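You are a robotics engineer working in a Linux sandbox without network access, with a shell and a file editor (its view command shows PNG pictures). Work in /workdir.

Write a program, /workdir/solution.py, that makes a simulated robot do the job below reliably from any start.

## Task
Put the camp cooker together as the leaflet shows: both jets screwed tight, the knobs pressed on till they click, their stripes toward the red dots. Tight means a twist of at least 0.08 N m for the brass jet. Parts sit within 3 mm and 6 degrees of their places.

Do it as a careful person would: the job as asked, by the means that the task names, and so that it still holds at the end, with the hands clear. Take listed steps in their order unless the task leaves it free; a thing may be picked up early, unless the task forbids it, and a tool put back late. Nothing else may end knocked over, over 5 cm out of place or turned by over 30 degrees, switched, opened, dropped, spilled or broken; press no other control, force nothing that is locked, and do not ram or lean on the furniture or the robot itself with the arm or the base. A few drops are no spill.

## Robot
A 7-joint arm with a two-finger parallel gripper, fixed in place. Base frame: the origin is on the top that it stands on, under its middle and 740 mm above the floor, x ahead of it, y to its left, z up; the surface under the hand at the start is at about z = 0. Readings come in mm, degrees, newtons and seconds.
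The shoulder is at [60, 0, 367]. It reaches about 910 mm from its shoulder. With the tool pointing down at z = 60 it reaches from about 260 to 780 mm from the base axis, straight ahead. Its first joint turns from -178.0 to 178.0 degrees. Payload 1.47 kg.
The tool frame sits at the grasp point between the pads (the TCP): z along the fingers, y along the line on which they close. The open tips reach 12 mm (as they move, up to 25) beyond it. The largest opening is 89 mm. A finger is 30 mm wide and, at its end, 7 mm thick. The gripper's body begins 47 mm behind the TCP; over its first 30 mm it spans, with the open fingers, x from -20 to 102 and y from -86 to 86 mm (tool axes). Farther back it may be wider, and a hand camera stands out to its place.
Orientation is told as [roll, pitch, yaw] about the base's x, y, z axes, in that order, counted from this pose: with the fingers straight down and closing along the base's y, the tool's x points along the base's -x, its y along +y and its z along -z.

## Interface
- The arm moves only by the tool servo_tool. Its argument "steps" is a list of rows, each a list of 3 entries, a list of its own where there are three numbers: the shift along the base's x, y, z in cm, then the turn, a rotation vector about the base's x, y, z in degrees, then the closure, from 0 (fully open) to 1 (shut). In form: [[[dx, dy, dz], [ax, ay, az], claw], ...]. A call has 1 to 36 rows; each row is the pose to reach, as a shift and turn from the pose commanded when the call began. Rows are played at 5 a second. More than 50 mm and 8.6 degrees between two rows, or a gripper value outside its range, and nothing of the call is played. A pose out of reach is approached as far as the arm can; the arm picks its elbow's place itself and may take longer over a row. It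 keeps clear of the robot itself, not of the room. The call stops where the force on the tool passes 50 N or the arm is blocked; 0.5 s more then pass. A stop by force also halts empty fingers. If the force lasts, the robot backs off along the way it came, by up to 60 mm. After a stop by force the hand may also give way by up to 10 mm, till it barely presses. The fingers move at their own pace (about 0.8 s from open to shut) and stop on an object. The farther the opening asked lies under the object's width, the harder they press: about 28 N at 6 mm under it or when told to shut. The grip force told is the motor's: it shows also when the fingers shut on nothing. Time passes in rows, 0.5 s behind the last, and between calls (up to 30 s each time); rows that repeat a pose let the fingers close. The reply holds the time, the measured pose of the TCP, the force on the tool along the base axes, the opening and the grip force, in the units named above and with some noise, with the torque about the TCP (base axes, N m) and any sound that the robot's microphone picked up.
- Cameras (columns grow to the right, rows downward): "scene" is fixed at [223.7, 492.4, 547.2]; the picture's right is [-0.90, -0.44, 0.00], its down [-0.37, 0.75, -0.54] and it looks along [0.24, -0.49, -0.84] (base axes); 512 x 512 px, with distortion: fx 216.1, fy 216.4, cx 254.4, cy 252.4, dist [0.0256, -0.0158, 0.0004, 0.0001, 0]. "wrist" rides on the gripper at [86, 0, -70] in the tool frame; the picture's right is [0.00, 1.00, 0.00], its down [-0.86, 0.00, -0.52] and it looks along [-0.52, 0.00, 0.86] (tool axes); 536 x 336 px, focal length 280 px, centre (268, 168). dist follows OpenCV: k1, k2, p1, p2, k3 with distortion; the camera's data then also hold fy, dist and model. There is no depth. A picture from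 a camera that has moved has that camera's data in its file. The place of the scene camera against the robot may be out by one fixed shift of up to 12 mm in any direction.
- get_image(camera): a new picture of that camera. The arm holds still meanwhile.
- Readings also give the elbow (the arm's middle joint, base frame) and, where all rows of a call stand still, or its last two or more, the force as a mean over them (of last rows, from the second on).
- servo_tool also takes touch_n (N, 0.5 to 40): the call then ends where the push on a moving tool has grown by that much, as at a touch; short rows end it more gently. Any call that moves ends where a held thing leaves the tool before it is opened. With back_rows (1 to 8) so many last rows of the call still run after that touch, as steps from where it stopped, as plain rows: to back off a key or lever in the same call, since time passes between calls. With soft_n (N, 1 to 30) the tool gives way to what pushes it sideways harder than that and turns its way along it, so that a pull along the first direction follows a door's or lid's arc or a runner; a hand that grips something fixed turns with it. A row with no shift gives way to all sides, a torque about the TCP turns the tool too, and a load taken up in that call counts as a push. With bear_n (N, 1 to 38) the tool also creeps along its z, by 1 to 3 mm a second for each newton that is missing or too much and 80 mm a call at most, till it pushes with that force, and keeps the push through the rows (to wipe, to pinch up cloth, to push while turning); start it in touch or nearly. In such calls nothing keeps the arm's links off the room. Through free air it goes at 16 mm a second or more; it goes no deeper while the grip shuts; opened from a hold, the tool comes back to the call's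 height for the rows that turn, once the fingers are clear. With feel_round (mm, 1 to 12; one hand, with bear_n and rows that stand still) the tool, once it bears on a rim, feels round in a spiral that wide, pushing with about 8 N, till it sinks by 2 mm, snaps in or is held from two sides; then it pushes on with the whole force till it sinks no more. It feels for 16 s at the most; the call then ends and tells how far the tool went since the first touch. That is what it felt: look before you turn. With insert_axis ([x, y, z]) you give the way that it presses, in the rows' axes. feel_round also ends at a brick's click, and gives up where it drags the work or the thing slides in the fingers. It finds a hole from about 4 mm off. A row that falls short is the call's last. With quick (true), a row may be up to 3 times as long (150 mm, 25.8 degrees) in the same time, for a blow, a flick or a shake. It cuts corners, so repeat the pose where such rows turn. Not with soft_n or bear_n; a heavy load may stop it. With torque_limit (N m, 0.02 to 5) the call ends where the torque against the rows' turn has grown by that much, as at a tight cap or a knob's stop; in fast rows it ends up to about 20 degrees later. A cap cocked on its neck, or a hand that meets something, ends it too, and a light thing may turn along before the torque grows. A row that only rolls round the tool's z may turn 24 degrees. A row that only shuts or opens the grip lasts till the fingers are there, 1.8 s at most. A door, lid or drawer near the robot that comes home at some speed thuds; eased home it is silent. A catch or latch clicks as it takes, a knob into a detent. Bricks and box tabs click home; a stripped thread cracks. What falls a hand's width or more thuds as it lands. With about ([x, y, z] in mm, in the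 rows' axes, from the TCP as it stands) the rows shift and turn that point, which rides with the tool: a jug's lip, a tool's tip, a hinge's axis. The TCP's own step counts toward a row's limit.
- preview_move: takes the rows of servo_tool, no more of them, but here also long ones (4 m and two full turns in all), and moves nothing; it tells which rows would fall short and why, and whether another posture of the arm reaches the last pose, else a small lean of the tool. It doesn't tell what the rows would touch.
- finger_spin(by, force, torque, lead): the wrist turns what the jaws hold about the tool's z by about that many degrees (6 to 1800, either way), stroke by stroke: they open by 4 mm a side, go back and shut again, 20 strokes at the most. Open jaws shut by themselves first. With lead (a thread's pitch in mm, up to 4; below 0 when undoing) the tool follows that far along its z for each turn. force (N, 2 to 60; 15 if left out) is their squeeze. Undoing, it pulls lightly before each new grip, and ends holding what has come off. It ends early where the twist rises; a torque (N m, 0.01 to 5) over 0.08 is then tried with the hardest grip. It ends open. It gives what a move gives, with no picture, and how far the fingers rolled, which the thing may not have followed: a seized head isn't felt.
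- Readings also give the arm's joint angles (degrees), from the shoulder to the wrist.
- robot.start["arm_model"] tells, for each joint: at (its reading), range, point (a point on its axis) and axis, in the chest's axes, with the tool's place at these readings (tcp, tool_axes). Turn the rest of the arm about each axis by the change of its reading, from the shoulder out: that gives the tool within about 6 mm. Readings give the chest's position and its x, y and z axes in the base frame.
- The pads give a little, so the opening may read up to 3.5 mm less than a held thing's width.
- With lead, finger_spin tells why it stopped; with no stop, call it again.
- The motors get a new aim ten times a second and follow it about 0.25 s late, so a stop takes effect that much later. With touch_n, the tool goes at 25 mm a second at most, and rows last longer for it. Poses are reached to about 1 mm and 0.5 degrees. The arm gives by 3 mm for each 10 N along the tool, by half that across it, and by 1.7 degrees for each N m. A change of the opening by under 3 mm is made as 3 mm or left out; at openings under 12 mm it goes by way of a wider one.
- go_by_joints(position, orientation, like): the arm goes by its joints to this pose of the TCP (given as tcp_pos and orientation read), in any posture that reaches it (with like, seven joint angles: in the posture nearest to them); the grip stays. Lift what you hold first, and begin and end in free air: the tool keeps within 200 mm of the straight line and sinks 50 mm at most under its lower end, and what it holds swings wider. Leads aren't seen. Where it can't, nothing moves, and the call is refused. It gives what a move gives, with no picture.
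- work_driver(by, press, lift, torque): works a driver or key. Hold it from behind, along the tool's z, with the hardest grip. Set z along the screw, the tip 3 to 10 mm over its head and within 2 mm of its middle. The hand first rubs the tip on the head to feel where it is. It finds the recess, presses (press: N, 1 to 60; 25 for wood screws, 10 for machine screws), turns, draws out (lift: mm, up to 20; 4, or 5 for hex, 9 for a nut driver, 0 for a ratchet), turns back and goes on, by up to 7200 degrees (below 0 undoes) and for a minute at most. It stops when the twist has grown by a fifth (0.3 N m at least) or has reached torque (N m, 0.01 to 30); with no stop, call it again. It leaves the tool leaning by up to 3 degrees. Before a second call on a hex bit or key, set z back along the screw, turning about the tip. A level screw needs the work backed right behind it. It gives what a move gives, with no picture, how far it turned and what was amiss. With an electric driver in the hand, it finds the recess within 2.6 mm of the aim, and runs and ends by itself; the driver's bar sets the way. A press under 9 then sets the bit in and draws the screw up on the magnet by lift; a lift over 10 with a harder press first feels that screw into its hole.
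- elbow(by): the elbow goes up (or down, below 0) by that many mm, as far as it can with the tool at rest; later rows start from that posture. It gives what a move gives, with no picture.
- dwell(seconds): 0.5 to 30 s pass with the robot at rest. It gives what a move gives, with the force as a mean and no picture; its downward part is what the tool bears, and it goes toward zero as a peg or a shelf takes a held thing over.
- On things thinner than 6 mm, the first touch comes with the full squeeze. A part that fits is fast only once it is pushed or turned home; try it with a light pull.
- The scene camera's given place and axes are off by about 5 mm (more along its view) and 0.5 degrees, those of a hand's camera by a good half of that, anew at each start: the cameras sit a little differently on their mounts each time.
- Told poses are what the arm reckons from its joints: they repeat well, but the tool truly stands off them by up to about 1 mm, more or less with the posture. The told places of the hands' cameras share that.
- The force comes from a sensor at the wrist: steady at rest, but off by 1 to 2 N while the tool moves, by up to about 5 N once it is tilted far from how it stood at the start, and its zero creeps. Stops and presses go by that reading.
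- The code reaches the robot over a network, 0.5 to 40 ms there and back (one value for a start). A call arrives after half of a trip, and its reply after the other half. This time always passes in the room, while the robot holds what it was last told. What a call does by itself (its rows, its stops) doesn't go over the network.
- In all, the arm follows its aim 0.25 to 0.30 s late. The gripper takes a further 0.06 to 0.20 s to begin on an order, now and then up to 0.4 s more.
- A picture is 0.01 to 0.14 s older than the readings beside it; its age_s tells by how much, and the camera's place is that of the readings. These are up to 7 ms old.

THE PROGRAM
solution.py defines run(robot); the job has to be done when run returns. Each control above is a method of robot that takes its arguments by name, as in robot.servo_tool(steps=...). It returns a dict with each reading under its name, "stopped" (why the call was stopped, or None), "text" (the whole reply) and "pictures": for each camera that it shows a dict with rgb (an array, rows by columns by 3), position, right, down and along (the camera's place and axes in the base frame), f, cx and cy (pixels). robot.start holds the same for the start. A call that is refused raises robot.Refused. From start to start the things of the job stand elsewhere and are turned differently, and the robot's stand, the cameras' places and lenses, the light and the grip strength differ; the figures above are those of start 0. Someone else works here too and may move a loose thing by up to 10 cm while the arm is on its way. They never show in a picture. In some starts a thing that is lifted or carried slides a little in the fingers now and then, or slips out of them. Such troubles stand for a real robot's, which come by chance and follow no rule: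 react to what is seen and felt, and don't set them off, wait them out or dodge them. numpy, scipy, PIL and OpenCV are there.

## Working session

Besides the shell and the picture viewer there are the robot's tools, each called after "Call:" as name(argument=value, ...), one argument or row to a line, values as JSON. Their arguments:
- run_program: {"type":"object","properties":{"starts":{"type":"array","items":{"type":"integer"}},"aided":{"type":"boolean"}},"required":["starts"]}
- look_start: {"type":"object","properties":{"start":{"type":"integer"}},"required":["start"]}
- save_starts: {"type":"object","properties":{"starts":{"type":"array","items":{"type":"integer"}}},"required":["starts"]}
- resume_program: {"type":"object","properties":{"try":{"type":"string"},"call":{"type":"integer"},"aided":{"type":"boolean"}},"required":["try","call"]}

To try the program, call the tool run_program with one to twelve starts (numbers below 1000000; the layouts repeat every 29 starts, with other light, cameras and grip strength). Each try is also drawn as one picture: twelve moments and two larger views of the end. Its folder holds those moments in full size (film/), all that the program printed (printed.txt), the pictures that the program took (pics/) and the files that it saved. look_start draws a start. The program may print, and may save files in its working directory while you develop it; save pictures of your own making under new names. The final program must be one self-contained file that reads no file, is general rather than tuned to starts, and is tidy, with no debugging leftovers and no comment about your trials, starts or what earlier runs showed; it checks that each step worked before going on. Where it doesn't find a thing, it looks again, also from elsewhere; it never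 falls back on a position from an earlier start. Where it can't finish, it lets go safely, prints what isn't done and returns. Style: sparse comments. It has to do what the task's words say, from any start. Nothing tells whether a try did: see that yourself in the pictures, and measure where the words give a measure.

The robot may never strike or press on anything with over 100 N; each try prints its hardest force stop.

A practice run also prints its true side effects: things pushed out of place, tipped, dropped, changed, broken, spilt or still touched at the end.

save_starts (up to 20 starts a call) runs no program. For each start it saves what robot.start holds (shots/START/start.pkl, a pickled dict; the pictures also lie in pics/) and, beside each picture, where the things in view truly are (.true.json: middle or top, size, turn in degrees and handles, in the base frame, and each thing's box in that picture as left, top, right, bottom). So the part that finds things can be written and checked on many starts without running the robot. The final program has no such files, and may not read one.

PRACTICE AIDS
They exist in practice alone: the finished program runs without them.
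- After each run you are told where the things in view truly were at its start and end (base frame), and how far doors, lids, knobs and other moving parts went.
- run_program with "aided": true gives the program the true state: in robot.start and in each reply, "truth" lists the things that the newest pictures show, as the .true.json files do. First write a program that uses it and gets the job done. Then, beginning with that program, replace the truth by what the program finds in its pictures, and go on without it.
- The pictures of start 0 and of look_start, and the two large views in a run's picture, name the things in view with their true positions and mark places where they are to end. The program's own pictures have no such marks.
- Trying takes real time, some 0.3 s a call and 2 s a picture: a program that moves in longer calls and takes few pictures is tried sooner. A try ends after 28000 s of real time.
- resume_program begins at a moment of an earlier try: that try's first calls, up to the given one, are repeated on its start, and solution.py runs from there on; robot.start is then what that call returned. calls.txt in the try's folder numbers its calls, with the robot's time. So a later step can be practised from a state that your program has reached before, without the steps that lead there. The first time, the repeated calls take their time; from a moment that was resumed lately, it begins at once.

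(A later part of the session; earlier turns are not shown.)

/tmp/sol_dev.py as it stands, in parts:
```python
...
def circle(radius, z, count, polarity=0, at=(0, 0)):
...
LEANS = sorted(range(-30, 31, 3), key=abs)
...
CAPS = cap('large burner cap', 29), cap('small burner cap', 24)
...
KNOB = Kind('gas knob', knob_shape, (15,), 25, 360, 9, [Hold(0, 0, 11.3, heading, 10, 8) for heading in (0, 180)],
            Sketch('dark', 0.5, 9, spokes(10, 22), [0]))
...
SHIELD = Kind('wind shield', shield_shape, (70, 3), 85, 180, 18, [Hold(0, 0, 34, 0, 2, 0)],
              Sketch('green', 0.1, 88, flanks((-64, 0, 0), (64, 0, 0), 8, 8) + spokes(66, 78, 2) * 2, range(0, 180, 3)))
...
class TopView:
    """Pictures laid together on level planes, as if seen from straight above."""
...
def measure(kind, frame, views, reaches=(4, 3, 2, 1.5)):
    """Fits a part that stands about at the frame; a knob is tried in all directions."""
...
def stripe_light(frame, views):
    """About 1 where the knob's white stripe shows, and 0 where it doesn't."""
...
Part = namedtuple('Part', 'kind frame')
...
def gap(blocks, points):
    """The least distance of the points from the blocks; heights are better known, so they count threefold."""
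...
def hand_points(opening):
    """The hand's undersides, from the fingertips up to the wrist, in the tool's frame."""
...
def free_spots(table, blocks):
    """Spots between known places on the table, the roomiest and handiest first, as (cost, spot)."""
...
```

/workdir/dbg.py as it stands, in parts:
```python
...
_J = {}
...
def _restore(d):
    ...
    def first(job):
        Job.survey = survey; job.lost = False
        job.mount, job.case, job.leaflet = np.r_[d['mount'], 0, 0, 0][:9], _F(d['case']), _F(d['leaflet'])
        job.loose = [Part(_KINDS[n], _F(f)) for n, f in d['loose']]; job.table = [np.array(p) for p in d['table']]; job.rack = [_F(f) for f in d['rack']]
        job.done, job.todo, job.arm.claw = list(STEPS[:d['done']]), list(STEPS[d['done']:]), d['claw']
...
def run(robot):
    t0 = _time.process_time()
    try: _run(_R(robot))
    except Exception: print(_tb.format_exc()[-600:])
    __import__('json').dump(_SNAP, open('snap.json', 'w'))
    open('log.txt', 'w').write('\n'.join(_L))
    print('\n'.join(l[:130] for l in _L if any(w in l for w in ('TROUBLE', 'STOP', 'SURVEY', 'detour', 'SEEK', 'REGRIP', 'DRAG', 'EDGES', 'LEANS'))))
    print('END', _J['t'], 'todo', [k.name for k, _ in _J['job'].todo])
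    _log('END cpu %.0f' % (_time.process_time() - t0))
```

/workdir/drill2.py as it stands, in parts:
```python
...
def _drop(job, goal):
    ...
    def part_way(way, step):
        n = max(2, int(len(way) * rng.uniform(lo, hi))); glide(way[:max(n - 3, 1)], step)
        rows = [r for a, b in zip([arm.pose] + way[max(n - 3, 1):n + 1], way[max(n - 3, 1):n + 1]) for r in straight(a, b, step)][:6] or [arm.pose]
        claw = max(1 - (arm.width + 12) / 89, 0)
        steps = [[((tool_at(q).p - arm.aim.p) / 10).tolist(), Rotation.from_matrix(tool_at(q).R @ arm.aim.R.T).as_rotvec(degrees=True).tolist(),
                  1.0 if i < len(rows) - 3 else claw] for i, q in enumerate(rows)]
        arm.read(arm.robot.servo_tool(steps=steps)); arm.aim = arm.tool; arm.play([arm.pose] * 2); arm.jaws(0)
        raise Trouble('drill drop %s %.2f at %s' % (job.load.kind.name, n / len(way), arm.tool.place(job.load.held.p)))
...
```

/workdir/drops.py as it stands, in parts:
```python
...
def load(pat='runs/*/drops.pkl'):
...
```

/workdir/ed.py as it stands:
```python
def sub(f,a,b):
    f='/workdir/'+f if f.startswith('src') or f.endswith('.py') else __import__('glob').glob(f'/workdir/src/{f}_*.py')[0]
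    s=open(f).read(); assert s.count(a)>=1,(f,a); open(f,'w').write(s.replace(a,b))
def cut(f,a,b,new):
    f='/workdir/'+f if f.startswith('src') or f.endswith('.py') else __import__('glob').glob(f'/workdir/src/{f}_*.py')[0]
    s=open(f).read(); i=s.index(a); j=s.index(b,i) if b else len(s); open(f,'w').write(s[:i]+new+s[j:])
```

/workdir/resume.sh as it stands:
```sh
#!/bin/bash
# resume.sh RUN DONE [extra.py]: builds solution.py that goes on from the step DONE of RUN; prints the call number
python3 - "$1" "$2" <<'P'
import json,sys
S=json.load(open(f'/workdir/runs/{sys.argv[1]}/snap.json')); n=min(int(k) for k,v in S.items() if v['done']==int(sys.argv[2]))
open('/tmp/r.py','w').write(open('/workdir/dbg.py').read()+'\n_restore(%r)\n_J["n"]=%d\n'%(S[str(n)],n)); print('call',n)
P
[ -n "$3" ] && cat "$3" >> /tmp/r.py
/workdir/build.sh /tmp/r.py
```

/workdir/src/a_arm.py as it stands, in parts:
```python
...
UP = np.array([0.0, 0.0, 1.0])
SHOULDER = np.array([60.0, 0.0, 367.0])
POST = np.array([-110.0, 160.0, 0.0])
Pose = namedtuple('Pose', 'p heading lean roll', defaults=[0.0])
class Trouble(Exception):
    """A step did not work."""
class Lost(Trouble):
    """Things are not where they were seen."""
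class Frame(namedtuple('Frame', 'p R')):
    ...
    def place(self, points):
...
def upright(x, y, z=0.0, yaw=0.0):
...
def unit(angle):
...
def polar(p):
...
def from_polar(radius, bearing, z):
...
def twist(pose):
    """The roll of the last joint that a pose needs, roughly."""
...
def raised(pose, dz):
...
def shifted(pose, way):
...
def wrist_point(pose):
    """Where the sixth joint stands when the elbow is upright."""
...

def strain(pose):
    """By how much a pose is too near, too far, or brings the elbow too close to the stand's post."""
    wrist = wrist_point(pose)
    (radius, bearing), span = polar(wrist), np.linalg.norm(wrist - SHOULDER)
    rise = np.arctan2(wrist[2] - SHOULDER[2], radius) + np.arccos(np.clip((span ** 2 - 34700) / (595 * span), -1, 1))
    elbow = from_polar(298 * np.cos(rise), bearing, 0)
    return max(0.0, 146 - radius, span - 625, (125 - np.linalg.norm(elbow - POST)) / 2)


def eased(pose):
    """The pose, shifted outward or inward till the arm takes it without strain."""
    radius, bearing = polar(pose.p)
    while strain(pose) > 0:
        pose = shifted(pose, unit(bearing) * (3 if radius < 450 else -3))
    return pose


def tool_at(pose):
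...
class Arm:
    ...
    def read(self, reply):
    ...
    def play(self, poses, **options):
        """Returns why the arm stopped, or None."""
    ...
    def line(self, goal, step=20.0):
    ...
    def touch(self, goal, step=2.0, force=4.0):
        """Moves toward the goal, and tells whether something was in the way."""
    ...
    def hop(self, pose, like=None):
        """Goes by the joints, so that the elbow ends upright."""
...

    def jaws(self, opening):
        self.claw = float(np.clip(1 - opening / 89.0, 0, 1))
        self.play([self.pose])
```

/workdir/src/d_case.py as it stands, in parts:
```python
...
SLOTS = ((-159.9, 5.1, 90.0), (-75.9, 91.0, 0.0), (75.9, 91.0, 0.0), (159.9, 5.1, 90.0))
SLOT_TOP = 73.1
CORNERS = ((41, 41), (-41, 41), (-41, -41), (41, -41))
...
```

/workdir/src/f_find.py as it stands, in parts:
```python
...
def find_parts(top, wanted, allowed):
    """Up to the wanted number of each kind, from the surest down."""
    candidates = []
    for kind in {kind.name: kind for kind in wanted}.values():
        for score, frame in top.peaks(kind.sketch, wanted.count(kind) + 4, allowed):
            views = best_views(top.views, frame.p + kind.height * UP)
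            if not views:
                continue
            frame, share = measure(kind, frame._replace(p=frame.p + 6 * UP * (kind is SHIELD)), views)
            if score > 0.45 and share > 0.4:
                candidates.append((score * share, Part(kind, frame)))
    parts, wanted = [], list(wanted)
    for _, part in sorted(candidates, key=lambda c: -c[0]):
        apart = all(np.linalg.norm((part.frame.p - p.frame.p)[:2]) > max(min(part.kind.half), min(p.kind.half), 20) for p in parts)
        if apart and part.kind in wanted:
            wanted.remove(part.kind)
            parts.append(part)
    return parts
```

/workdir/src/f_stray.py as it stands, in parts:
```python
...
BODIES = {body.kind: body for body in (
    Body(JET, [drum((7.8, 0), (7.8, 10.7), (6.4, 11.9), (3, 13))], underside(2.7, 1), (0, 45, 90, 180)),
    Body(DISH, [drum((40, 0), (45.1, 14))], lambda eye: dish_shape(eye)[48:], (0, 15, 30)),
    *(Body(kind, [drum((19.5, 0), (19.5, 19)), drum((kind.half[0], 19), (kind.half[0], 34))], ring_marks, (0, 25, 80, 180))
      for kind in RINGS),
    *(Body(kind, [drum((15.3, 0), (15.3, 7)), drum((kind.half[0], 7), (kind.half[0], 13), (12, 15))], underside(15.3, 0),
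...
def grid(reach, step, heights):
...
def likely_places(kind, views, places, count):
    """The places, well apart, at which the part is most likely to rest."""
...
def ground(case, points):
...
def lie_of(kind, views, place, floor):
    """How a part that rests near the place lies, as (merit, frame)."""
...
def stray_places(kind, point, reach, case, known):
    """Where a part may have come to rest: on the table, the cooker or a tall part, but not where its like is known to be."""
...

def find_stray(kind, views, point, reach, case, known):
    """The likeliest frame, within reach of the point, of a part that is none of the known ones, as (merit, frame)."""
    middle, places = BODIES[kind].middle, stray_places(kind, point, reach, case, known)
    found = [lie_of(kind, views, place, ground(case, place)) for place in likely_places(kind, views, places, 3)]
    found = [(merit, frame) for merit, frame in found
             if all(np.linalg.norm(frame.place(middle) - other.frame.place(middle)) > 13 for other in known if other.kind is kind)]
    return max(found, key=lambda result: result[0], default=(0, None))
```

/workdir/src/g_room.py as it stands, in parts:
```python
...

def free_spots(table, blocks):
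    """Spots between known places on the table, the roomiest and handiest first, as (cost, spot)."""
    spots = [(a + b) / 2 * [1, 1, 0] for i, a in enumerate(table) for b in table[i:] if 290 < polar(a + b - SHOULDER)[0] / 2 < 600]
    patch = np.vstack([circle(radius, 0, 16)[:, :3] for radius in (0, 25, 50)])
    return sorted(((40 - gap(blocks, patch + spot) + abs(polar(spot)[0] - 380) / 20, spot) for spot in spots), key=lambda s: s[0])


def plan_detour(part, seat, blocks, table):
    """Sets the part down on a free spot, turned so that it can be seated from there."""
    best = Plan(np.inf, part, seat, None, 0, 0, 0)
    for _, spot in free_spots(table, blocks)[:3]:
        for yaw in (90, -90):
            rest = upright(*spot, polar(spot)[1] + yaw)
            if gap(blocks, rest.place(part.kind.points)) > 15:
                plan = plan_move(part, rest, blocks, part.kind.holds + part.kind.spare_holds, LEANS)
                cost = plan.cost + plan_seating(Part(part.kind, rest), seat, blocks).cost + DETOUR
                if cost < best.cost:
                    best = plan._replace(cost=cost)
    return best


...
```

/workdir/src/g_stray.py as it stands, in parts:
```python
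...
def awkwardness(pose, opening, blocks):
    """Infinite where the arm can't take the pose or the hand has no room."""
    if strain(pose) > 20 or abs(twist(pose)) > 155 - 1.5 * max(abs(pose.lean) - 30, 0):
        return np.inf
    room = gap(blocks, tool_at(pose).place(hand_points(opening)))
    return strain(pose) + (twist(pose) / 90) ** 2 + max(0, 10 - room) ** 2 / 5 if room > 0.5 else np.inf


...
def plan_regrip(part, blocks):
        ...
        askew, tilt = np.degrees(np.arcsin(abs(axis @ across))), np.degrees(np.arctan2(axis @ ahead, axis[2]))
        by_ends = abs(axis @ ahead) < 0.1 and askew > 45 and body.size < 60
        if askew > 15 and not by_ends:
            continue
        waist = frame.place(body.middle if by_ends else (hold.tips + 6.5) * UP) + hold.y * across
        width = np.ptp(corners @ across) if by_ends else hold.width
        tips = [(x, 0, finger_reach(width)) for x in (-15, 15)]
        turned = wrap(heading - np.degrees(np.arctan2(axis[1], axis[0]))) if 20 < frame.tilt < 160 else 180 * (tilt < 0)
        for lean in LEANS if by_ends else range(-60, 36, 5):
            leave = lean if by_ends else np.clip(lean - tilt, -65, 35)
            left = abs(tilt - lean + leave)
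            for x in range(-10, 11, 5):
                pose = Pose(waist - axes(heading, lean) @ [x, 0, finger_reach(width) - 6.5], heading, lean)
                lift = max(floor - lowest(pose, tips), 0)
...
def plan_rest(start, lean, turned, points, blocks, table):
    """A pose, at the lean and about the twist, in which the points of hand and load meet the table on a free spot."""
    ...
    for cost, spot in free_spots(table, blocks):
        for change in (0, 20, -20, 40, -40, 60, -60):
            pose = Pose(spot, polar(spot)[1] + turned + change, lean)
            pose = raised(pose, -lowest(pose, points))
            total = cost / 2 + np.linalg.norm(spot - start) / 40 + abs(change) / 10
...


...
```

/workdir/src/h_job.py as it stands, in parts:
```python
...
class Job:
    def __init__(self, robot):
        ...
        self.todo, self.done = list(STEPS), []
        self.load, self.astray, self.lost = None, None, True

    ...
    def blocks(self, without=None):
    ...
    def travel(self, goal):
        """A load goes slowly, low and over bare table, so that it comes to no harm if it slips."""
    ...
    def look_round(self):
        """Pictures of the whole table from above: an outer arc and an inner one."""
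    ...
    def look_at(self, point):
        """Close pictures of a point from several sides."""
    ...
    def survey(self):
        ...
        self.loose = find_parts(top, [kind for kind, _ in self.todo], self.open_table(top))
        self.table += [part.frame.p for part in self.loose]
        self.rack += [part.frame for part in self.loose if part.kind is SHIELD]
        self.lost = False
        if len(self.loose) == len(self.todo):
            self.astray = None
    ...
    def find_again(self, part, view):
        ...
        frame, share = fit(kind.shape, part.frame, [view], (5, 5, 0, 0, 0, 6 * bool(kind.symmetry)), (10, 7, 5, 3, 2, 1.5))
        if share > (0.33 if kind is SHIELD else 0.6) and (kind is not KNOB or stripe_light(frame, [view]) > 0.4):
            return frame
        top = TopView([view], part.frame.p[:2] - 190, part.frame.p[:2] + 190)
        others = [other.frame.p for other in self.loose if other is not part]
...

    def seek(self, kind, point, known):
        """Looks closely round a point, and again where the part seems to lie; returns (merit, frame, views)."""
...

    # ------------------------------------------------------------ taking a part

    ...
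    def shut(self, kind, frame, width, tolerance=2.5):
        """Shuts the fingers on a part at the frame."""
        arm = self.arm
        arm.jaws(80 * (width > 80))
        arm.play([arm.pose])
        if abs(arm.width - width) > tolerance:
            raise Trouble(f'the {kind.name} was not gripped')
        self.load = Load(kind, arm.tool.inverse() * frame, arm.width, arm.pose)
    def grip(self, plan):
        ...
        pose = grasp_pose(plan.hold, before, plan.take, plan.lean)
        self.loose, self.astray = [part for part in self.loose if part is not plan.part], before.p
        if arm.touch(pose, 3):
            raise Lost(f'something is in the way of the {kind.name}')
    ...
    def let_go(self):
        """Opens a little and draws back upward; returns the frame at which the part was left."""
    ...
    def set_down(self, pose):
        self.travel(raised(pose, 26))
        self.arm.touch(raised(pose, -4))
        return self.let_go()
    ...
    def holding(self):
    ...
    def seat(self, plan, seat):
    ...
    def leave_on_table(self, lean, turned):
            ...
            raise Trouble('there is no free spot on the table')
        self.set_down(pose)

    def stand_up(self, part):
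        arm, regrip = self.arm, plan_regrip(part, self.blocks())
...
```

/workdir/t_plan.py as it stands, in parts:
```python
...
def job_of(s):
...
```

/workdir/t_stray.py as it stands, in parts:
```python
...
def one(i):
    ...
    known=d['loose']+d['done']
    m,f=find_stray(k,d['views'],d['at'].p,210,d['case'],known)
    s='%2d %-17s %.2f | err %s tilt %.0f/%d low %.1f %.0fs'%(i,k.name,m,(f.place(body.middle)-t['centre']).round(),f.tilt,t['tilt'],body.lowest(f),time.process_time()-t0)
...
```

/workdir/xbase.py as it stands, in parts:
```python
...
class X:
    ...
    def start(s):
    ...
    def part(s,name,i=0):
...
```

```bash
cd /workdir && grep -hE "TROUBLE|SEEK|REGRIP|rest|STOP" runs/041_start1/log.txt | head -22 | cut -c1-170; grep -hE "TROUBLE|SEEK|REGRIP|rest|STOP" runs/041_start8/log.txt | head -10| cut -c1-170; ./py <<'E'
import pickle,glob
m=pickle.load(open(glob.glob('shots/*/start.pkl')[0],'rb'))['arm_model']
for k,v in m.items():
    if k=='joints':
        for j in v: print(j)
    else: print(k,v)
E
```

```text
[61 #16 94s] TROUBLE drill drop brass jet 0.32 at [ 420.3 -153.4   65.4]
[75 #20 119s] SEEK brass jet 1.96 [ 395.  -181.3    7. ] tilt 2 [(array([ 395., -181.,    7.]), 0)]
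[195 #38 498s] STOP servo_tool stopped in row 4: the held thing left the tool; the commanded pose is now the measured one [308.8, -467.4, 79.0] [0.2, -0.4, 0.6] [-54.7, 3
[195 #38 498s] TROUBLE stopped in row 4: the held thing left the tool; the commanded pose is now the measured one
[211 #42 526s] SEEK large burner ring 2.04 [ 328.3 -477.6   17.5] tilt 1 [(array([ 329., -477.,   17.]), 0)]
[367 #68 756s] STOP servo_tool stopped in row 10: the held thing left the tool; the commanded pose is now the measured one [141.7, -260.4, 73.9] [-0.4, -0.3, 0.4] [-43.9,
[367 #68 756s] TROUBLE stopped in row 10: the held thing left the tool; the commanded pose is now the measured one
[385 #72 781s] SEEK gas knob 2.11 [ 103.4 -264.3   10.5] tilt 126 [(array([ 104., -264.,   11.]), 125)]
[385 #72 781s] REGRIP cost 24 [  98.6 -262.8   30.2] tw -123 25 -> -65.0 14
[392 #72 807s]   rest (array([ 167.8, -380.4,   24. ]), 14)
[394 #72 819s] STOP servo_tool None [170.8, -382.9, 62.9] [-1.8, -0.7, 1.2] [1.5, 117.6, -48.9, 149.9, 20.9, -94.6, 94.4] s allow a turn about the tool's z of: [80.0, -27
[394 #72 819s] TROUBLE out of reach
[417 #76 868s] SEEK gas knob 2.13 [ 104.9 -267.3   10.5] tilt 126 [(array([ 105., -267.,   11.]), 125)]
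[417 #76 868s] REGRIP cost 16 [ 100.6 -265.1   30.2] tw -124 25 -> -65.0 -1
[424 #76 892s]   rest (array([ 164.4, -400.5,   24. ]), -1)
[446 #79 940s] STOP servo_tool None [181.8, -428.8, 132.2] [-0.2, -0.3, 0.9] [-26.2, 92.3, -93.4, 105.2, -88.6, -93.5, 175.4] w a turn about the tool's z of: [0.0, -350.0
[446 #79 940s] TROUBLE out of reach
[461 #82 966s] STOP servo_tool None [181.9, -428.6, 133.1] [-0.6, -0.4, 0.6] [-26.1, 92.4, -93.5, 105.3, -88.5, -93.6, 175.3] ts allow a turn about the tool's z of: [0.0,
[461 #82 966s] TROUBLE out of reach
[476 #85 992s] STOP servo_tool None [181.8, -428.2, 132.8] [-0.2, -0.6, 0.7] [-26.1, 92.4, -93.5, 105.4, -88.5, -93.6, 175.2] ts allow a turn about the tool's z of: [0.0,
[476 #85 992s] TROUBLE out of reach
[491 #88 1018s] STOP servo_tool None [182.1, -428.4, 132.1] [-0.7, 0.0, 0.8] [-26.1, 92.4, -93.5, 105.1, -88.6, -93.5, 175.4] ts allow a turn about the tool's z of: [0.0,
[70 #16 102s] TROUBLE drill drop brass jet 0.50 at [493.7 -45.7  72.2]
[82 #20 126s] SEEK brass jet 1.83 [484.2 -79.4   7.4] tilt 2 [(array([484., -80.,   7.]), 0)]
[203 #38 521s] TROUBLE drill drop large burner ring 0.29 at [ 441.7 -158.2   38.2]
[229 #46 575s] SEEK large burner ring 1.99 [ 394.7 -133.2   17.2] tilt 179 [(array([ 395., -134.,   17.]), 180)]
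[229 #46 575s] REGRIP cost 35 [ 394.9 -134.    28.1] tw -43 35 -> -65.0 0
[234 #46 594s]   rest (array([ 416.6, -207.2,   25.4]), 40)
[253 #49 636s] STOP servo_tool None [442.6, -203.6, 132.3] [0.0, -0.1, 0.2] [22.0, 88.5, -90.9, 109.0, -91.8, -89.7, 175.6]  a turn about the tool's z of: [0.0, -350.0]|c
[253 #49 636s] TROUBLE out of reach
[268 #52 662s] STOP servo_tool None [442.8, -204.5, 132.4] [-0.2, 0.1, 0.1] [22.0, 88.3, -90.8, 109.1, -91.7, -89.4, 175.3] s allow a turn about the tool's z of: [0.0, -3
[268 #52 662s] TROUBLE out of reach
at [64.64, 48.9, -92.35, 117.86, 51.77, 73.71, 131.47]
range [[-175.0, 175.0], [-116.0, 118.0], [-175.0, 175.0], [-3.0, 181.0], [-175.0, 175.0], [-95.0, 178.0], [-175.0, 175.0]]
point [[60.0, 0.0, 0.0], [60.0, 0.0, 0.0], [154.6, 199.5, 192.6], [201.4, 175.8, 194.3], [474.0, -39.9, 144.6], [474.0, -39.9, 144.6], [524.6, -96.7, 47.6]]
axis [[0.0, 0.0, 1.0], [-0.9037, 0.4283, 0.0], [0.3227, 0.681, 0.6573], [0.3184, 0.5759, -0.753], [0.6372, -0.7181, -0.2799], [0.7484, 0.6633, 0.0018], [0.0018, 0.0007, -1.0]]
slides [False, False, False, False, False, False, False]
tcp [524.8, -96.6, -102.2]
tool_axes [[-1.0, -0.0013, -0.0018], [-0.0013, 1.0, 0.0007], [0.0018, 0.0007, -1.0]]
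```

```bash
cd /workdir && ./py <<'E'
from ed import *
cut('a','def strain(pose):','def eased','''def strain(pose):
    """By how much a pose is too near or too far, bends the wrist back, or brings the elbow too close to the stand's post."""
    wrist, z = wrist_point(pose), tool_at(pose).R[:, 2]
    (radius, bearing), span = polar(wrist), np.linalg.norm(wrist - SHOULDER)
    rise = np.arctan2(wrist[2] - SHOULDER[2], radius) + np.arccos(np.clip((span ** 2 - 34700) / (595 * span), -1, 1))
    elbow = from_polar(298 * np.cos(rise), bearing, SHOULDER[2] + 298 * np.sin(rise))
    tool_pitch, forearm_pitch = (np.degrees(np.arctan2(way @ unit(bearing), -way[2])) for way in (z, wrist - elbow))
    return max(0.0, 146 - radius, span - 625, (125 - np.linalg.norm((elbow - POST)[:2])) / 2, 5 * (tool_pitch - forearm_pitch - 66))


''')
sub('a','''unit(bearing) * (3 if radius < 450 else -3))''','''unit(bearing) * (3 if polar(wrist_point(pose))[0] < 380 else -3))''')
sub('a','''    radius, bearing = polar(pose.p)
    while strain(pose) > 0:
        pose = shifted(pose, unit(bearing) * (3 if polar(wrist_point(pose))[0] < 380 else -3))
    return pose''','''    step = unit(polar(pose.p)[1]) * (3 if polar(wrist_point(pose))[0] < 380 else -3)
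    for _ in range(100):
        if strain(pose) == 0:
            break
        pose = shifted(pose, step)
    return pose''')
sub('a','''    def jaws(self''','''    def untangle(self):
        """Brings the arm back to its usual posture if it has left it."""
        if abs(self.joints[2]) > 35 or abs(self.joints[4]) > 85 or self.pose.lean < -35:
            self.play(rise(self.pose, 200))
            self.hop(eased(Pose(self.tool.p * [1, 1, 0] + 240 * UP, polar(self.tool.p)[1], 0.0)))

    def jaws(self''')
sub('h','''        arm = self.arm
        if self.holding():
            arm.play(rise(arm.pose, arm.pose.p[2] + 10))
''','''        arm = self.arm
        arm.untangle()
        if self.holding():
            arm.play(rise(arm.pose, arm.pose.p[2] + 10))
''')
cut('g','def free_spots','def plan_detour','''def free_spots(table, blocks):
    """Spots among the known places on the table, the roomiest and handiest first, as (cost, spot)."""
    hull = cv2.convexHull(np.array(table, np.float32)[:, :2].copy())
    spots = [from_polar(radius, bearing, 0) for radius in range(300, 640, 30) for bearing in range(-88, 89, 4)]
    patch = np.vstack([circle(radius, 0, 16)[:, :3] for radius in (0, 25, 50)])
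    return sorted(((40 - gap(blocks, patch + spot) + abs(polar(spot)[0] - 380) / 20, spot) for spot in spots
                   if cv2.pointPolygonTest(hull, spot[:2].tolist(), False) > 0), key=lambda s: s[0])


''')
sub('h','''        self.table += [part.frame.p for part in self.loose]
''','''        self.table += [part.frame.p for part in self.loose] + [self.case.p]
        if self.leaflet:
            self.table += list(self.leaflet.place([(-200, 60, 0), (200, 60, 0)]))
''')
sub('src/g_stray.py','''    if strain(pose) > 20 or abs(twist(pose)) > 155 - 1.5 * max(abs(pose.lean) - 30, 0):
        return np.inf
    room = gap(blocks, tool_at(pose).place(hand_points(opening)))
''','''    if strain(pose) > 20 or abs(twist(pose)) > 150:
        return np.inf
    wrist = wrist_point(pose) + grid(50, 50, [-55])
    room = min(gap(blocks, tool_at(pose).place(hand_points(opening))), gap(blocks, wrist))
''')
sub('src/g_stray.py','''        for lean in LEANS if by_ends else range(-60, 36, 5):
            leave = lean if by_ends else np.clip(lean - tilt, -65, 35)
            left = abs(tilt - lean + leave)
''','''        for lean in range(-30, 36, 5):
            leave = lean if by_ends else np.clip(lean - tilt, -62 if kind in CAPS else -50, 35)
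            left = abs(tilt - lean + leave)
''')
sub('src/g_stray.py','''        for change in (0, 20, -20, 40, -40, 60, -60):
            pose = Pose(spot, polar(spot)[1] + turned + change, lean)
''','''        for change in (0, 20, -20, 40, -40) if lean > -30 else [-turned]:
            pose = Pose(spot, polar(spot)[1] + turned + change, lean)
''')
sub('h','''        self.set_down(pose)

    def stand_up''','''        self.travel(raised(pose, 45)._replace(lean=max(lean, -10)))
        arm, over = self.arm, self.arm.pose
        if lean < -30:
            arm.hop(over)
        arm.line(raised(pose, 20))
        arm.touch(raised(pose, -4))
        self.let_go()
        arm.line(raised(over, 30))

    def stand_up''')
sub('dbg.py','''    print('\\n'.join(l[:130] for l in _L if any(w in l for w in ('TROUBLE', 'STOP', 'SURVEY', 'detour', 'SEEK', 'REGRIP', 'DRAG', 'EDGES', 'LEANS'))))''',
'''    print('\\n'.join([l[:110] for l in _L if any(w in l for w in ('TROUBLE', 'FORCE', 'SURVEY', 'detour', 'SEEK', 'REGRIP', 'DRAG', 'EDGES', 'LEANS'))][:_J.get('lines', 18)]))''')
sub('dbg.py',"job.table = [np.array(p) for p in d['table']]","job.table = [np.array(p) for p in d['table']] + list(job.leaflet.place([(-200, 60, 0), (200, 60, 0)]))")
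E
./py <<'E'
src=open('t_plan.py').read().split("if __name__")[0]; exec(src)
import time
for L in (-40,-50,-62): print(L,[r for r in range(300,700,10) if strain(Pose(from_polar(r,-30,24),-30,L))==0][:1])
for s in range(0,20,2):
    job=job_of(s); B=job.blocks(); job.table+=[job.case.p]+(list(job.leaflet.place([(-200,60,0),(200,60,0)])) if job.leaflet else []); o=[]; t=time.time()
    for L,tw in ((-50,0),(-62,0),(35,110),(0,100)):
        p=plan_rest(np.array([300,-200,0]),L,tw,hand_points(30),B,job.table); o.append(p and p.p.round())
    print(s,*o,'%.1f'%(time.time()-t))
E
cat runs/041_start1/snap.json | python3 -c "import json,sys; print({k:v['done'] for k,v in json.load(sys.stdin).items()})"
```

```text
-40 [370]
-50 [430]
-62 [530]
0 [ 390. -419.   27.] [ 390. -419.   25.] [ 256. -337.   29.] [ 256. -337.   25.] 0.2
2 [ 361. -412.   27.] [ 207. -328.   25.] [504.  11.  29.] [484.  10.  25.] 0.1
4 [ 218. -252.   27.] [ 372. -216.   25.] [ 218. -252.   29.] [ 218. -252.   25.] 0.2
6 [ 521. -191.   27.] [ 138. -340.   25.] [ 138. -340.   29.] [ 440. -134.   25.] 0.2
8 [ 332. -338.   27.] [ 536. -214.   25.] [487. 150.  29.] [487. 150.  25.] 0.2
10 [ 410. -452.   27.] [ 410. -452.   25.] [ 410. -452.   29.] [ 410. -452.   25.] 0.1
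12 [ 290. -332.   27.] [ 290. -332.   25.] [ 290. -332.   29.] [ 290. -332.   25.] 0.1
14 [ 358. -298.   27.] [ 348. -242.   25.] [512. -30.  29.] [492. -30.  25.] 0.2
16 [501. 159.  27.] [ 507. -186.   25.] [492. 115.  29.] [492. 115.  25.] 0.2
18 [ 438. -204.   27.] [ 402. -212.   25.] [ 402. -212.   29.] [ 402. -212.   25.] 0.1
{'46': 0, '75': 0, '100': 1, '120': 1, '141': 2, '162': 3, '183': 4, '211': 4, '233': 5, '256': 6, '284': 7, '303': 8, '330': 9, '350': 10}Traceback (most recent call last):
  File "/workdir/_tmp.py", line 38, in <module>
    cut('g','def free_spots','def plan_detour','''def free_spots(table, blocks):
    ~~~^^^^^^^^^^^^^^^^^^^^^^^^^^^^^^^^^^^^^^^^^^^^^^^^^^^^^^^^^^^^^^^^^^^^^^^^^
        """Spots among the known places on the table, the roomiest and handiest first, as (cost, spot)."""
        ^^^^^^^^^^^^^^^^^^^^^^^^^^^^^^^^^^^^^^^^^^^^^^^^^^^^^^^^^^^^^^^^^^^^^^^^^^^^^^^^^^^^^^^^^^^^^^^^^^
    ...<6 lines>...
    
    
    ''')
    ^^^^
  File "/workdir/ed.py", line 6, in cut
    s=open(f).read(); i=s.index(a); j=s.index(b,i) if b else len(s); open(f,'w').write(s[:i]+new+s[j:])
                        ~~~~~~~^^^
ValueError: substring not found
```

```bash
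cd /workdir && sed -i "s#__import__('glob').glob(f'/workdir/src/{f}_\*.py')\[0\]#sorted(__import__('glob').glob(f'/workdir/src/{f}_*.py'))[0]#" ed.py && ./py <<'E'
from ed import *
cut('g','def free_spots','def plan_detour','''def free_spots(table, blocks):
    """Spots among the known places on the table, the roomiest and handiest first, as (cost, spot)."""
    hull = cv2.convexHull(np.array(table, np.float32)[:, :2].copy())
    spots = [from_polar(radius, bearing, 0) for radius in range(300, 640, 30) for bearing in range(-88, 89, 4)]
    patch = np.vstack([circle(radius, 0, 16)[:, :3] for radius in (0, 25, 50)])
    return sorted(((40 - gap(blocks, patch + spot) + abs(polar(spot)[0] - 380) / 20, spot) for spot in spots
                   if cv2.pointPolygonTest(hull, spot[:2].tolist(), False) > 0), key=lambda s: s[0])


''')
sub('h','''        self.table += [part.frame.p for part in self.loose]
''','''        self.table += [part.frame.p for part in self.loose] + [self.case.p]
        if self.leaflet:
            self.table += list(self.leaflet.place([(-200, 60, 0), (200, 60, 0)]))
''')
sub('src/g_stray.py','''    if strain(pose) > 20 or abs(twist(pose)) > 155 - 1.5 * max(abs(pose.lean) - 30, 0):
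        return np.inf
    room = gap(blocks, tool_at(pose).place(hand_points(opening)))
''','''    if strain(pose) > 20 or abs(twist(pose)) > 150:
        return np.inf
    wrist = wrist_point(pose) + grid(50, 50, [-55])
    room = min(gap(blocks, tool_at(pose).place(hand_points(opening))), gap(blocks, wrist))
''')
sub('src/g_stray.py','''        for lean in LEANS if by_ends else range(-60, 36, 5):
            leave = lean if by_ends else np.clip(lean - tilt, -65, 35)
''','''        for lean in range(-30, 36, 5):
            leave = lean if by_ends else np.clip(lean - tilt, -62 if kind in CAPS else -50, 35)
''')
sub('src/g_stray.py','''        for change in (0, 20, -20, 40, -40, 60, -60):
''','''        for change in (0, 20, -20, 40, -40) if lean >= -30 else [-turned]:
''')
sub('h','''        self.set_down(pose)

    def stand_up''','''        self.travel(raised(pose, 45)._replace(lean=max(lean, -10)))
        arm, over = self.arm, self.arm.pose
        if lean < -30:
            arm.hop(over)
        arm.line(raised(pose, 20))
        arm.touch(raised(pose, -4))
        self.let_go()
        arm.line(raised(over, 30))

    def stand_up''')
sub('dbg.py','''    print('\\n'.join(l[:130] for l in _L if any(w in l for w in ('TROUBLE', 'STOP', 'SURVEY', 'detour', 'SEEK', 'REGRIP', 'DRAG', 'EDGES', 'LEANS'))))''',
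'''    print('\\n'.join([l[:110] for l in _L if any(w in l for w in ('TROUBLE', 'FORCE', 'SURVEY', 'detour', 'SEEK', 'REGRIP', 'DRAG', 'EDGES', 'LEANS'))][:_J.get('lines', 18)]))''')
sub('dbg.py',"job.table = [np.array(p) for p in d['table']]","job.table = [np.array(p) for p in d['table']] + list(job.leaflet.place([(-200, 60, 0), (200, 60, 0)]))")
E
./py <<'E'
src=open('t_plan.py').read().split("if __name__")[0]; exec(src)
import time
for s in range(0,20):
    job=job_of(s); B=job.blocks(); job.table+=[job.case.p]+(list(job.leaflet.place([(-200,60,0),(200,60,0)])) if job.leaflet else []); o=[]; t=time.time()
    for L,tw in ((-50,0),(-62,0)):
        p=plan_rest(np.array([300,-200,0]),L,tw,hand_points(30),B,job.table); o.append(p and p.p[:2].round())
    print(s,*o,end=' | ')
E
(cat drill2.py; echo '_DROP.update({k:(0.2,1) for k in (12,14)})') > /tmp/y.py; ./resume.sh 041_start1 10 /tmp/y.py
```

```text
0 [ 374. -402.] None | 1 [ 356. -378.] None | 2 [ 356. -378.] None | 3 [ 483. -154.] None | 4 [ 431. -197.] [ 579. -149.] | 5 [ 257. -404.] None | 6 [ 511. -164.] [ 448. -375.] | 7 [113. 507.] None | 8 [ 361. -334.] None | 9 [ 361. -334.] None | 10 [ 411. -449.] [ 482. -468.] | 11 [ 457. -211.] None | 12 [ 499. -195.] None | 13 [ 362. -292.] None | 14 [ 384. -313.] None | 15 [ 270. -431.] None | 16 [ 473. -300.] None | 17 [ 337. -355.] None | 18 [ 416. -223.] None | 19 [ 427. -354.] [ 427. -354.] | call 350
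```

Call:
resume_program(
  try="041_start1",
  call=350,
  aided=true,
)

```text
start 1: the program ran to its end; ended at 2989 s after 996 calls; force stops 1, the hardest at 73 N; side effects: none; picture: runs/042_start1/film.png
truly, at the start (base frame, mm): cooker case middle [351.0, 59.0, 39.0], turned -107.0 degrees; drip dish middle [312.0, 544.0, 7.0], turned 102.0 degrees; large burner ring middle [315.0, -477.0, 17.0], turned -54.0 degrees; large burner cap middle [165.0, -400.0, 8.0], turned -10.0 degrees; pan support middle [62.0, 320.0, 31.0], turned -16.0 degrees; drip dish middle [435.0, -272.0, 7.0], turned -112.0 degrees; small burner ring middle [247.0, -222.0, 17.0], turned 168.0 degrees; small burner cap middle [254.0, -380.0, 8.0], turned 148.0 degrees; pan support middle [450.0, -444.0, 31.0], turned 154.0 degrees; wind shield middle [244.0, 368.0, 49.0], turned -94.0 degrees; wind shield middle [286.0, 365.0, 49.0], turned -94.0 degrees; wind shield middle [328.0, 362.0, 49.0], turned -94.0 degrees; wind shield middle [370.0, 359.0, 49.0], turned -94.0 degrees; gas knob middle [23.0, -282.0, 13.0], turned -66.0 degrees; gas knob middle [540.0, -293.0, 13.0], turned 34.0 degrees; cooker leaflet middle [641.0, 11.0, 133.0], turned -89.0 degrees
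truly, at the end (base frame, mm): cooker case middle [350.0, 59.0, 39.0], turned -107.0 degrees; drip dish middle [387.0, 139.0, 62.0], turned 36.0 degrees; large burner ring middle [387.0, 139.0, 74.0], turned 36.0 degrees; large burner cap middle [387.0, 139.0, 93.0], turned 93.0 degrees; pan support middle [387.0, 139.0, 86.0], turned -107.0 degrees; drip dish middle [340.0, -14.0, 62.0], turned -79.0 degrees; small burner ring middle [340.0, -15.0, 74.0], turned -149.0 degrees; small burner cap middle [340.0, -14.0, 93.0], turned -159.0 degrees; pan support middle [341.0, -14.0, 86.0], turned 163.0 degrees; wind shield middle [279.0, 385.0, 49.0], turned -92.0 degrees; wind shield middle [417.0, -34.0, 97.0], turned -107.0 degrees; wind shield middle [466.0, 111.0, 98.0], turned -107.0 degrees; wind shield middle [406.0, 217.0, 98.0], turned 163.0 degrees; gas knob middle [297.0, 166.0, 70.0], turned -107.0 degrees; gas knob middle [251.0, 13.0, 70.0], turned -107.0 degrees; shield rack middle [339.0, 377.0, 13.0], turned -92.0 degrees
Not done: wind shield, wind shield 
[367 #2 756s] TROUBLE stopped in row 10: the held thing left the tool; the commanded pose is now the measured 
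[385 #6 781s] SEEK gas knob 1.94 [ 107.6 -269.7   12.7] tilt 1 [(array([ 108., -269.,   13.]), 0)]
[410 #9 838s] GAS KNOB [ 539.7 -293.8] cost 11 lean 0 detour r562 b-31 t35 r389 b-40 t-30
[460 #16 919s] TROUBLE drill drop wind shield 0.23 at [259.4 357.8 103. ]
[462 #16 922s] STOP FORCE  1, the hardest at 73 N servo_tool stopped in row 11: the force on the tool passed i
[462 #16 922s] TROUBLE stopped in row 11: the force on the tool passed its limit at 73 N (the readings are fro
[481 #20 954s] SEEK wind shield 1.78 [233.  355.4  47.9] tilt 3 [(array([233., 357.,  49.]), 3)]
[481 #20 954s] DRAG
[512 #28 1035s] SEEK wind shield 1.80 [233.3 356.4  47.9] tilt 3 [(array([233., 357.,  49.]), 3)]
[512 #28 1035s] DRAG
[543 #36 1118s] SEEK wind shield 1.81 [233.4 357.3  47.9] tilt 3 [(array([233., 358.,  49.]), 3)]
[543 #36 1118s] DRAG
[574 #44 1202s] SEEK wind shield 1.82 [233.4 358.1  47.8] tilt 3 [(array([233., 358.,  49.]), 3)]
[574 #44 1202s] DRAG
[605 #52 1285s] SEEK wind shield 1.83 [233.2 358.9  48.1] tilt 3 [(array([233., 359.,  49.]), 3)]
[605 #52 1285s] DRAG
[636 #60 1368s] SEEK wind shield 1.66 [231.2 358.5  48.1] tilt 0 [(array([233., 359.,  49.]), 3)]
[636 #60 1368s] DRAG
END 2988.7 todo ['wind shield', 'wind shield']
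```

```bash
cd /workdir && sed -n '/WIND/,$p' runs/042_start1/log.txt | grep -vE "SEEK|DRAG|touch" | cut -c1-200 | head -60; sed -n 455,464p runs/042_start1/calls.txt | cut -c1-200
```

```text
[442 #14 892s] WIND SHIELD [243.4 368.2] cost 9 lean 0  r411 b63 t22 r408 b32 t-48
[449 #15 901s]     find_again [ 2.3  0.5 -0. ] [0.  0.  0.1] 0.72
[455 #16 913s]     grip [-0.   0.1 -0. ] [ 0.  -0.  -0.2] 0.78
[456 #16 914s]     width 1.9
[460 #16 919s] TROUBLE drill drop wind shield 0.23 at [259.4 357.8 103. ]
[462 #16 922s] STOP FORCE  1, the hardest at 73 N servo_tool stopped in row 11: the force on the tool passed its limit at 73 N (the [249.1, 370.1, 107.6] [55.5, 15.7, 6.8, 140.3, -3.8, 24.3, -20.3] [-
[462 #16 922s] STOP servo_tool stopped in row 11: the force on the tool passed its limit at 73 N (the readings are from after the stop); the commanded pose is now the measured one [249.1, 370.1, 107.6
[462 #16 922s] TROUBLE stopped in row 11: the force on the tool passed its limit at 73 N (the readings are from after the stop); the commanded pose is now the measured one
[752 #94 1667s] WIND SHIELD [328.9 361.4] cost 9 lean 0  r450 b53 t32 r408 b32 t-48
[754 #95 1677s]     find_again [0.4 1.8 0. ] [-0.   0.   0.3] 0.31
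[760 #96 1689s]     grip [-0.6 -0.2 -0. ] [ 0.   0.  -0.2] 0.83
[761 #96 1691s]     width 1.9
[765 #97 1700s]     check_load [ 0.  -0.1  0.3] [-0.  0.  0.] 0.56
[765 #97 1700s]     check_case [ 0.6  0.3 -0.2] [-0.  -0.  -0.1] 0.50
[771 #98 1714s]     looks_seated [ 0.4 -0.8  0. ] [-0.  -0.   0.1] 0.73
[771 #98 1714s] WIND SHIELD [370.8 358.3] cost 1 lean 0  r474 b49 t37 r419 b15 t57
[773 #99 1719s]     find_again [-1.9 -0.1  0. ] [-0.   0.  -0.3] 0.21
[773 #99 1719s] WIND SHIELD [285.3 365.1] cost 31 lean -15  r424 b58 t28 r416 b14 t58
[775 #100 1721s]     find_again [ 0.7 -0.5 -0. ] [-0.   0.  -3.4] 0.38
[783 #101 1735s]     grip [-0. -0. -0.] [ 0.1  0.  -0.3] 0.33
[784 #101 1737s]     width 2.4
[789 #102 1746s]     check_load [ 1.2 -0.1 -4.3] [-0. -0.  0.] 0.54
[789 #102 1746s]     check_case [-0.2 -0.2  0.1] [-0.  0.  0.] 0.67
[837 #102 1804s] TROUBLE the wind shield does not go into its seat
[861 #106 1846s] WIND SHIELD [284.9 351.7] cost 25 lean -6  r415 b57 t33 r418 b15 t58
[863 #107 1859s]     find_again [ 0.3 -0.7  0. ] [ 0.  -0.  -2.3] 0.42
[869 #108 1871s]     grip [-0.6 -0.1 -0.1] [ 0.1  0.  -0.5] 0.90
[870 #108 1872s]     width 1.9
[875 #109 1882s]     check_load [ 0.4  0.1 -4.1] [ 0.  0. -0.] 0.80
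[875 #109 1882s]     check_case [-0.2 -0.3 -0.1] [ 0.   0.  -0.1] 0.49
[881 #110 1896s]     looks_seated [-2.  -0.6  0. ] [ 0. -0.  0.] 0.34
[881 #110 1896s] WIND SHIELD [248.6 375.7] cost 1 lean 0  r420 b63 t18 r361 b-5 t78
[886 #111 1903s]     find_again [-0.8 -1.9  0. ] [-0.  -0.  -0.2] 0.23
[886 #111 1903s] WIND SHIELD [241.5 371. ] cost 1 lean 0  r413 b63 t29 r361 b-5 t78
[888 #112 1905s]     find_again [ 0.3 -0.1 -0. ] [0.  0.  0.3] 0.49
[894 #113 1917s]     grip [-0.3 -0.1  0. ] [ 0.  -0.  -0.2] 0.94
[895 #113 1918s]     width 1.9
[902 #113 1932s] TROUBLE drill drop wind shield 0.88 at [420.3 -34.1 132.7]
455 912.7 s get_image
456 914.2 s servo_tool
457 915.2 s servo_tool
458 916.5 s servo_tool
459 917.9 s servo_tool
460 918.6 s servo_tool
461 919.5 s servo_tool
462 922.2 s servo_tool
463 923.1 s servo_tool
464 925.3 s servo_tool
```

View /workdir/runs/042_start1/film.png

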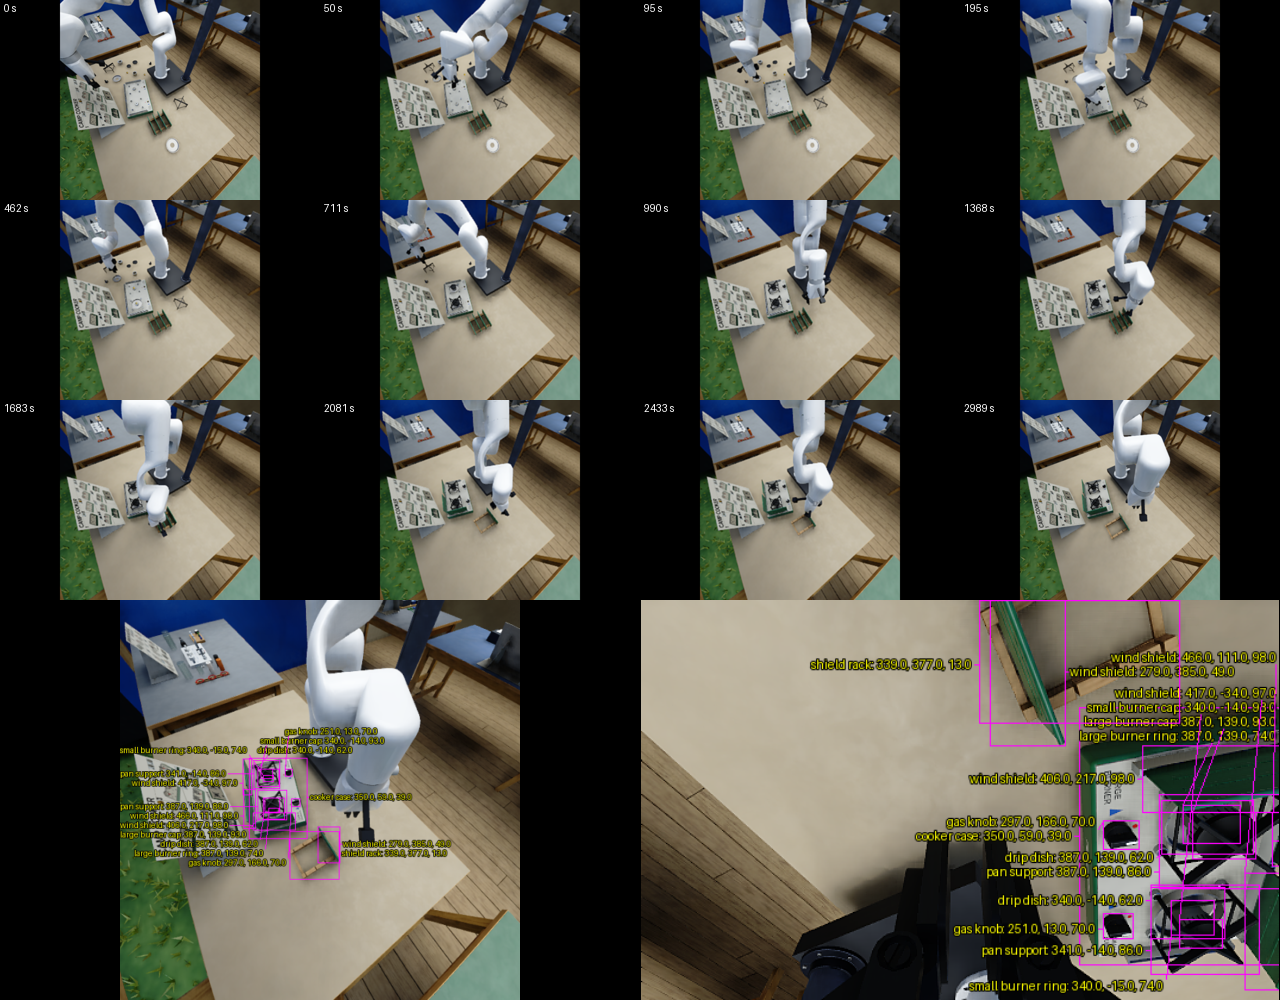

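```bash
cd /workdir && awk -F'[[ ]' '$2>=900' runs/042_start1/log.txt | cut -c1-160 | head -14; awk -F'[[ ]' '$2>=660 && $2<755' runs/042_start1/log.txt | cut -c1-160 | head
```

```text
[902 #113 1932s] TROUBLE drill drop wind shield 0.88 at [420.3 -34.1 132.7]
[924 #117 1974s] SEEK wind shield 1.90 [198.6 362.   48.7] tilt 2 [(array([199., 363.,  49.]), 2)]
[924 #117 1974s] DRAG
[926 #117 1990s]     touch [ 0.1  0.6 11.9] [-0.2 -1.7  4.9] w 0.0
[955 #125 2054s] SEEK wind shield 1.85 [199.6 358.9  48.1] tilt 4 [(array([200., 368.,  49.]), 3)]
[955 #125 2054s] DRAG
[957 #125 2068s]     touch [-0.2  0.1 12.6] [-0.1 -0.8  1.7] w 0.0
[988 #133 2131s] SEEK wind shield 1.95 [200.8 377.4  48.3] tilt 3 [(array([201., 379.,  49.]), 3)]
[988 #133 2131s] DRAG
[990 #133 2145s]     touch [ 0.1  0.  12.4] [ 0.2 -0.8  1. ] w 0.0
[1019 #141 2207s] SEEK wind shield 1.71 [208.5 364.7  48.2] tilt 4 [(array([209., 380.,  49.]), 3)]
[1019 #141 2207s] DRAG
[1021 #141 2220s]     touch [ 0.2 -0.1 12.5] [-0.2 -0.9  1.8] w 0.0
[1050 #149 2282s] SEEK wind shield 1.99 [208.8 384.2  48.2] tilt 4 [(array([209., 386.,  49.]), 3)]
[663 #68 1446s] SEEK wind shield 1.47 [313.6 359.3  48.3] tilt 3 [(array([318., 363.,  49.]), 3)]
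[663 #68 1446s] DRAG
[665 #68 1468s]     touch [ 0.4 -0.  12.3] [-0.1 -0.4  1.6] w 0.0
[682 #72 1500s] SEEK wind shield 1.58 [316.1 342.2  45.5] tilt 4 [(array([317., 342.,  49.]), 2)]
[682 #72 1500s] DRAG
[684 #72 1517s]     touch [ 0.6  0.  15.2] [-0.3 -0.1  1.7] w 0.0
[711 #80 1579s] SEEK wind shield 0.61 [324.8 288.8  48.1] tilt 2 [(array([287., 353.,  49.]), 3)]
[752 #94 1667s] SEEK wind shield 1.30 [247.7 376.1  48.9] tilt 2 [(array([247., 376.,  49.]), 3)]
[752 #94 1667s] WIND SHIELD [328.9 361.4] cost 9 lean 0  r450 b53 t32 r408 b32 t-48
[754 #95 1677s]     find_again [0.4 1.8 0. ] [-0.   0.   0.3] 0.31
```

```bash
cd /workdir && ./py <<'E'
from ed import *
cut('src/f_stray.py','def find_stray',None,'''def find_stray(kind, views, point, reach, case, known, seat):
    """The likeliest frame, within reach of the point, of a part that is none of the known ones, as (merit, frame)."""
    middle, places = BODIES[kind].middle, likely_places(kind, views, stray_places(kind, point, reach, case, known), 3)
    if np.linalg.norm((seat.p - point)[:2]) < 100:
        places.append(seat.p)
    found = [lie_of(kind, views, place, ground(case, place)) for place in places]
    found = [(merit, frame) for merit, frame in found
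             if all(np.linalg.norm(frame.place(middle) - other.frame.place(middle)) > 13 for other in known if other.kind is kind)]
    return max(found, key=lambda f: f[0] - np.linalg.norm((f[1].p - point)[:2]) / reach / 2 * (reach < 300), default=(0, None))
''')
sub('src/f_stray.py'," / reach / 2 * (reach < 300)"," / 400 * (reach < 300)")
sub('t_stray.py',"210,d['case'],known)","210,d['case'],known,upright(0,0))")
cut('h','    def seek(','    # ------------------------------------------------------------ taking a part','''    def spot(self, views, point, reach):
        (kind, seat), known = self.todo[0], self.loose + [Part(kind, self.case * seat) for kind, seat in self.done]
        return find_stray(kind, views, point, reach, self.case, known, self.case * seat)

    def seek(self, kind, point):
        """Looks closely round a point, and again where the part seems to lie; returns (merit, frame, views)."""
        for reach in (210, 40):
            views = self.look_at(point * [1, 1, 0] + (ground(self.case, point) + 10) * UP)
            merit, frame = self.spot(views, point, reach)
            point, before = frame.place(BODIES[kind].middle) if frame else point, point
            if np.linalg.norm((point - before)[:2]) < 45:
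                break
        return merit, frame, views

    def search(self, kind):
        """Finds a part that has fallen or gone missing, however it lies; one that stands ready is noted as loose."""
        self.arm.jaws(89)
        merit, frame, views = (0, None, []) if self.astray is None else self.seek(kind, self.astray)
        if merit < 1.25:
            _, guess = self.spot(self.look_round(), np.array([300.0, 0, 0]), 700)
            if guess:
                merit, frame, views = max((merit, frame, views), self.seek(kind, guess.p), key=lambda found: found[0])
        if merit < 0.8:
            raise Trouble(f'no {kind.name} was found')
        self.astray, rest = frame.place(BODIES[kind].middle), RACK_FLOOR * (kind is SHIELD)
        if frame.tilt < 9 and abs(frame.p[2] - rest) < 3.5:
            self.loose.append(Part(kind, measure(kind, upright(*frame.p[:2], rest, frame.yaw), views)[0]))
            self.astray = None
        return frame

''')
sub('d',"SLOT_TOP = 73.1","SLOT_TOP, RACK_FLOOR = 73.1, 6.0")
sub('f',"frame._replace(p=frame.p + 6 * UP * (kind is SHIELD))","raised(frame, RACK_FLOOR * (kind is SHIELD))")
cut('h','''        if share > (0.33 if kind''','''        top = TopView([view]''','''        if share > 0.6 and (kind is not KNOB or stripe_light(frame, [view]) > 0.4) or kind is SHIELD and self.fresh and share > 0.3:
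            return frame
        if kind is SHIELD:
            raise Lost('the shields are not where they were')
''')
sub('h',"        self.lost = False\n","        self.lost, self.fresh = False, True\n")
sub('h',"self.load, self.astray, self.lost = None, None, True","self.load, self.astray, self.lost, self.fresh = None, None, True, False")
sub('h',"        self.loose, self.astray = [part for part in self.loose if part is not plan.part], before.p\n","        self.loose, self.astray, self.fresh = [part for part in self.loose if part is not plan.part], before.p, False\n")
sub('h','''        self.travel(raised(pose, 26))
        self.arm.touch(raised(pose, -4))''','''        self.travel(raised(pose, 40))
        self.arm.touch(raised(pose, -4), 3)''')
sub('drill2.py',"(arm.width + 12)","(arm.width + (30 if job.load.kind is SHIELD else 12))")
sub('drill2.py',"arm.play([arm.pose] * 2); arm.jaws(0)","arm.play([arm.pose] * 3); job.load = job.load._replace(width=200)")
open('drill2.py','a').write('''_adv = Job.advance
def _capped(job):
    _J['tries'] = _J.get('tries', 0) + 1 if _J.get('left') == len(job.todo) else 0; _J['left'] = len(job.todo)
    if _J['tries'] > 6 or len(job.done) >= _J.get('until', 99): job.todo.clear(); return
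    _adv(job)
Job.advance = _capped
''')
E
(cat drill2.py; echo '_DROP.update({12:(0.55,0.6)}); _J["until"]=13') > /tmp/y.py; ./resume.sh 042_start1 12 /tmp/y.py
```

```text
call 442
```

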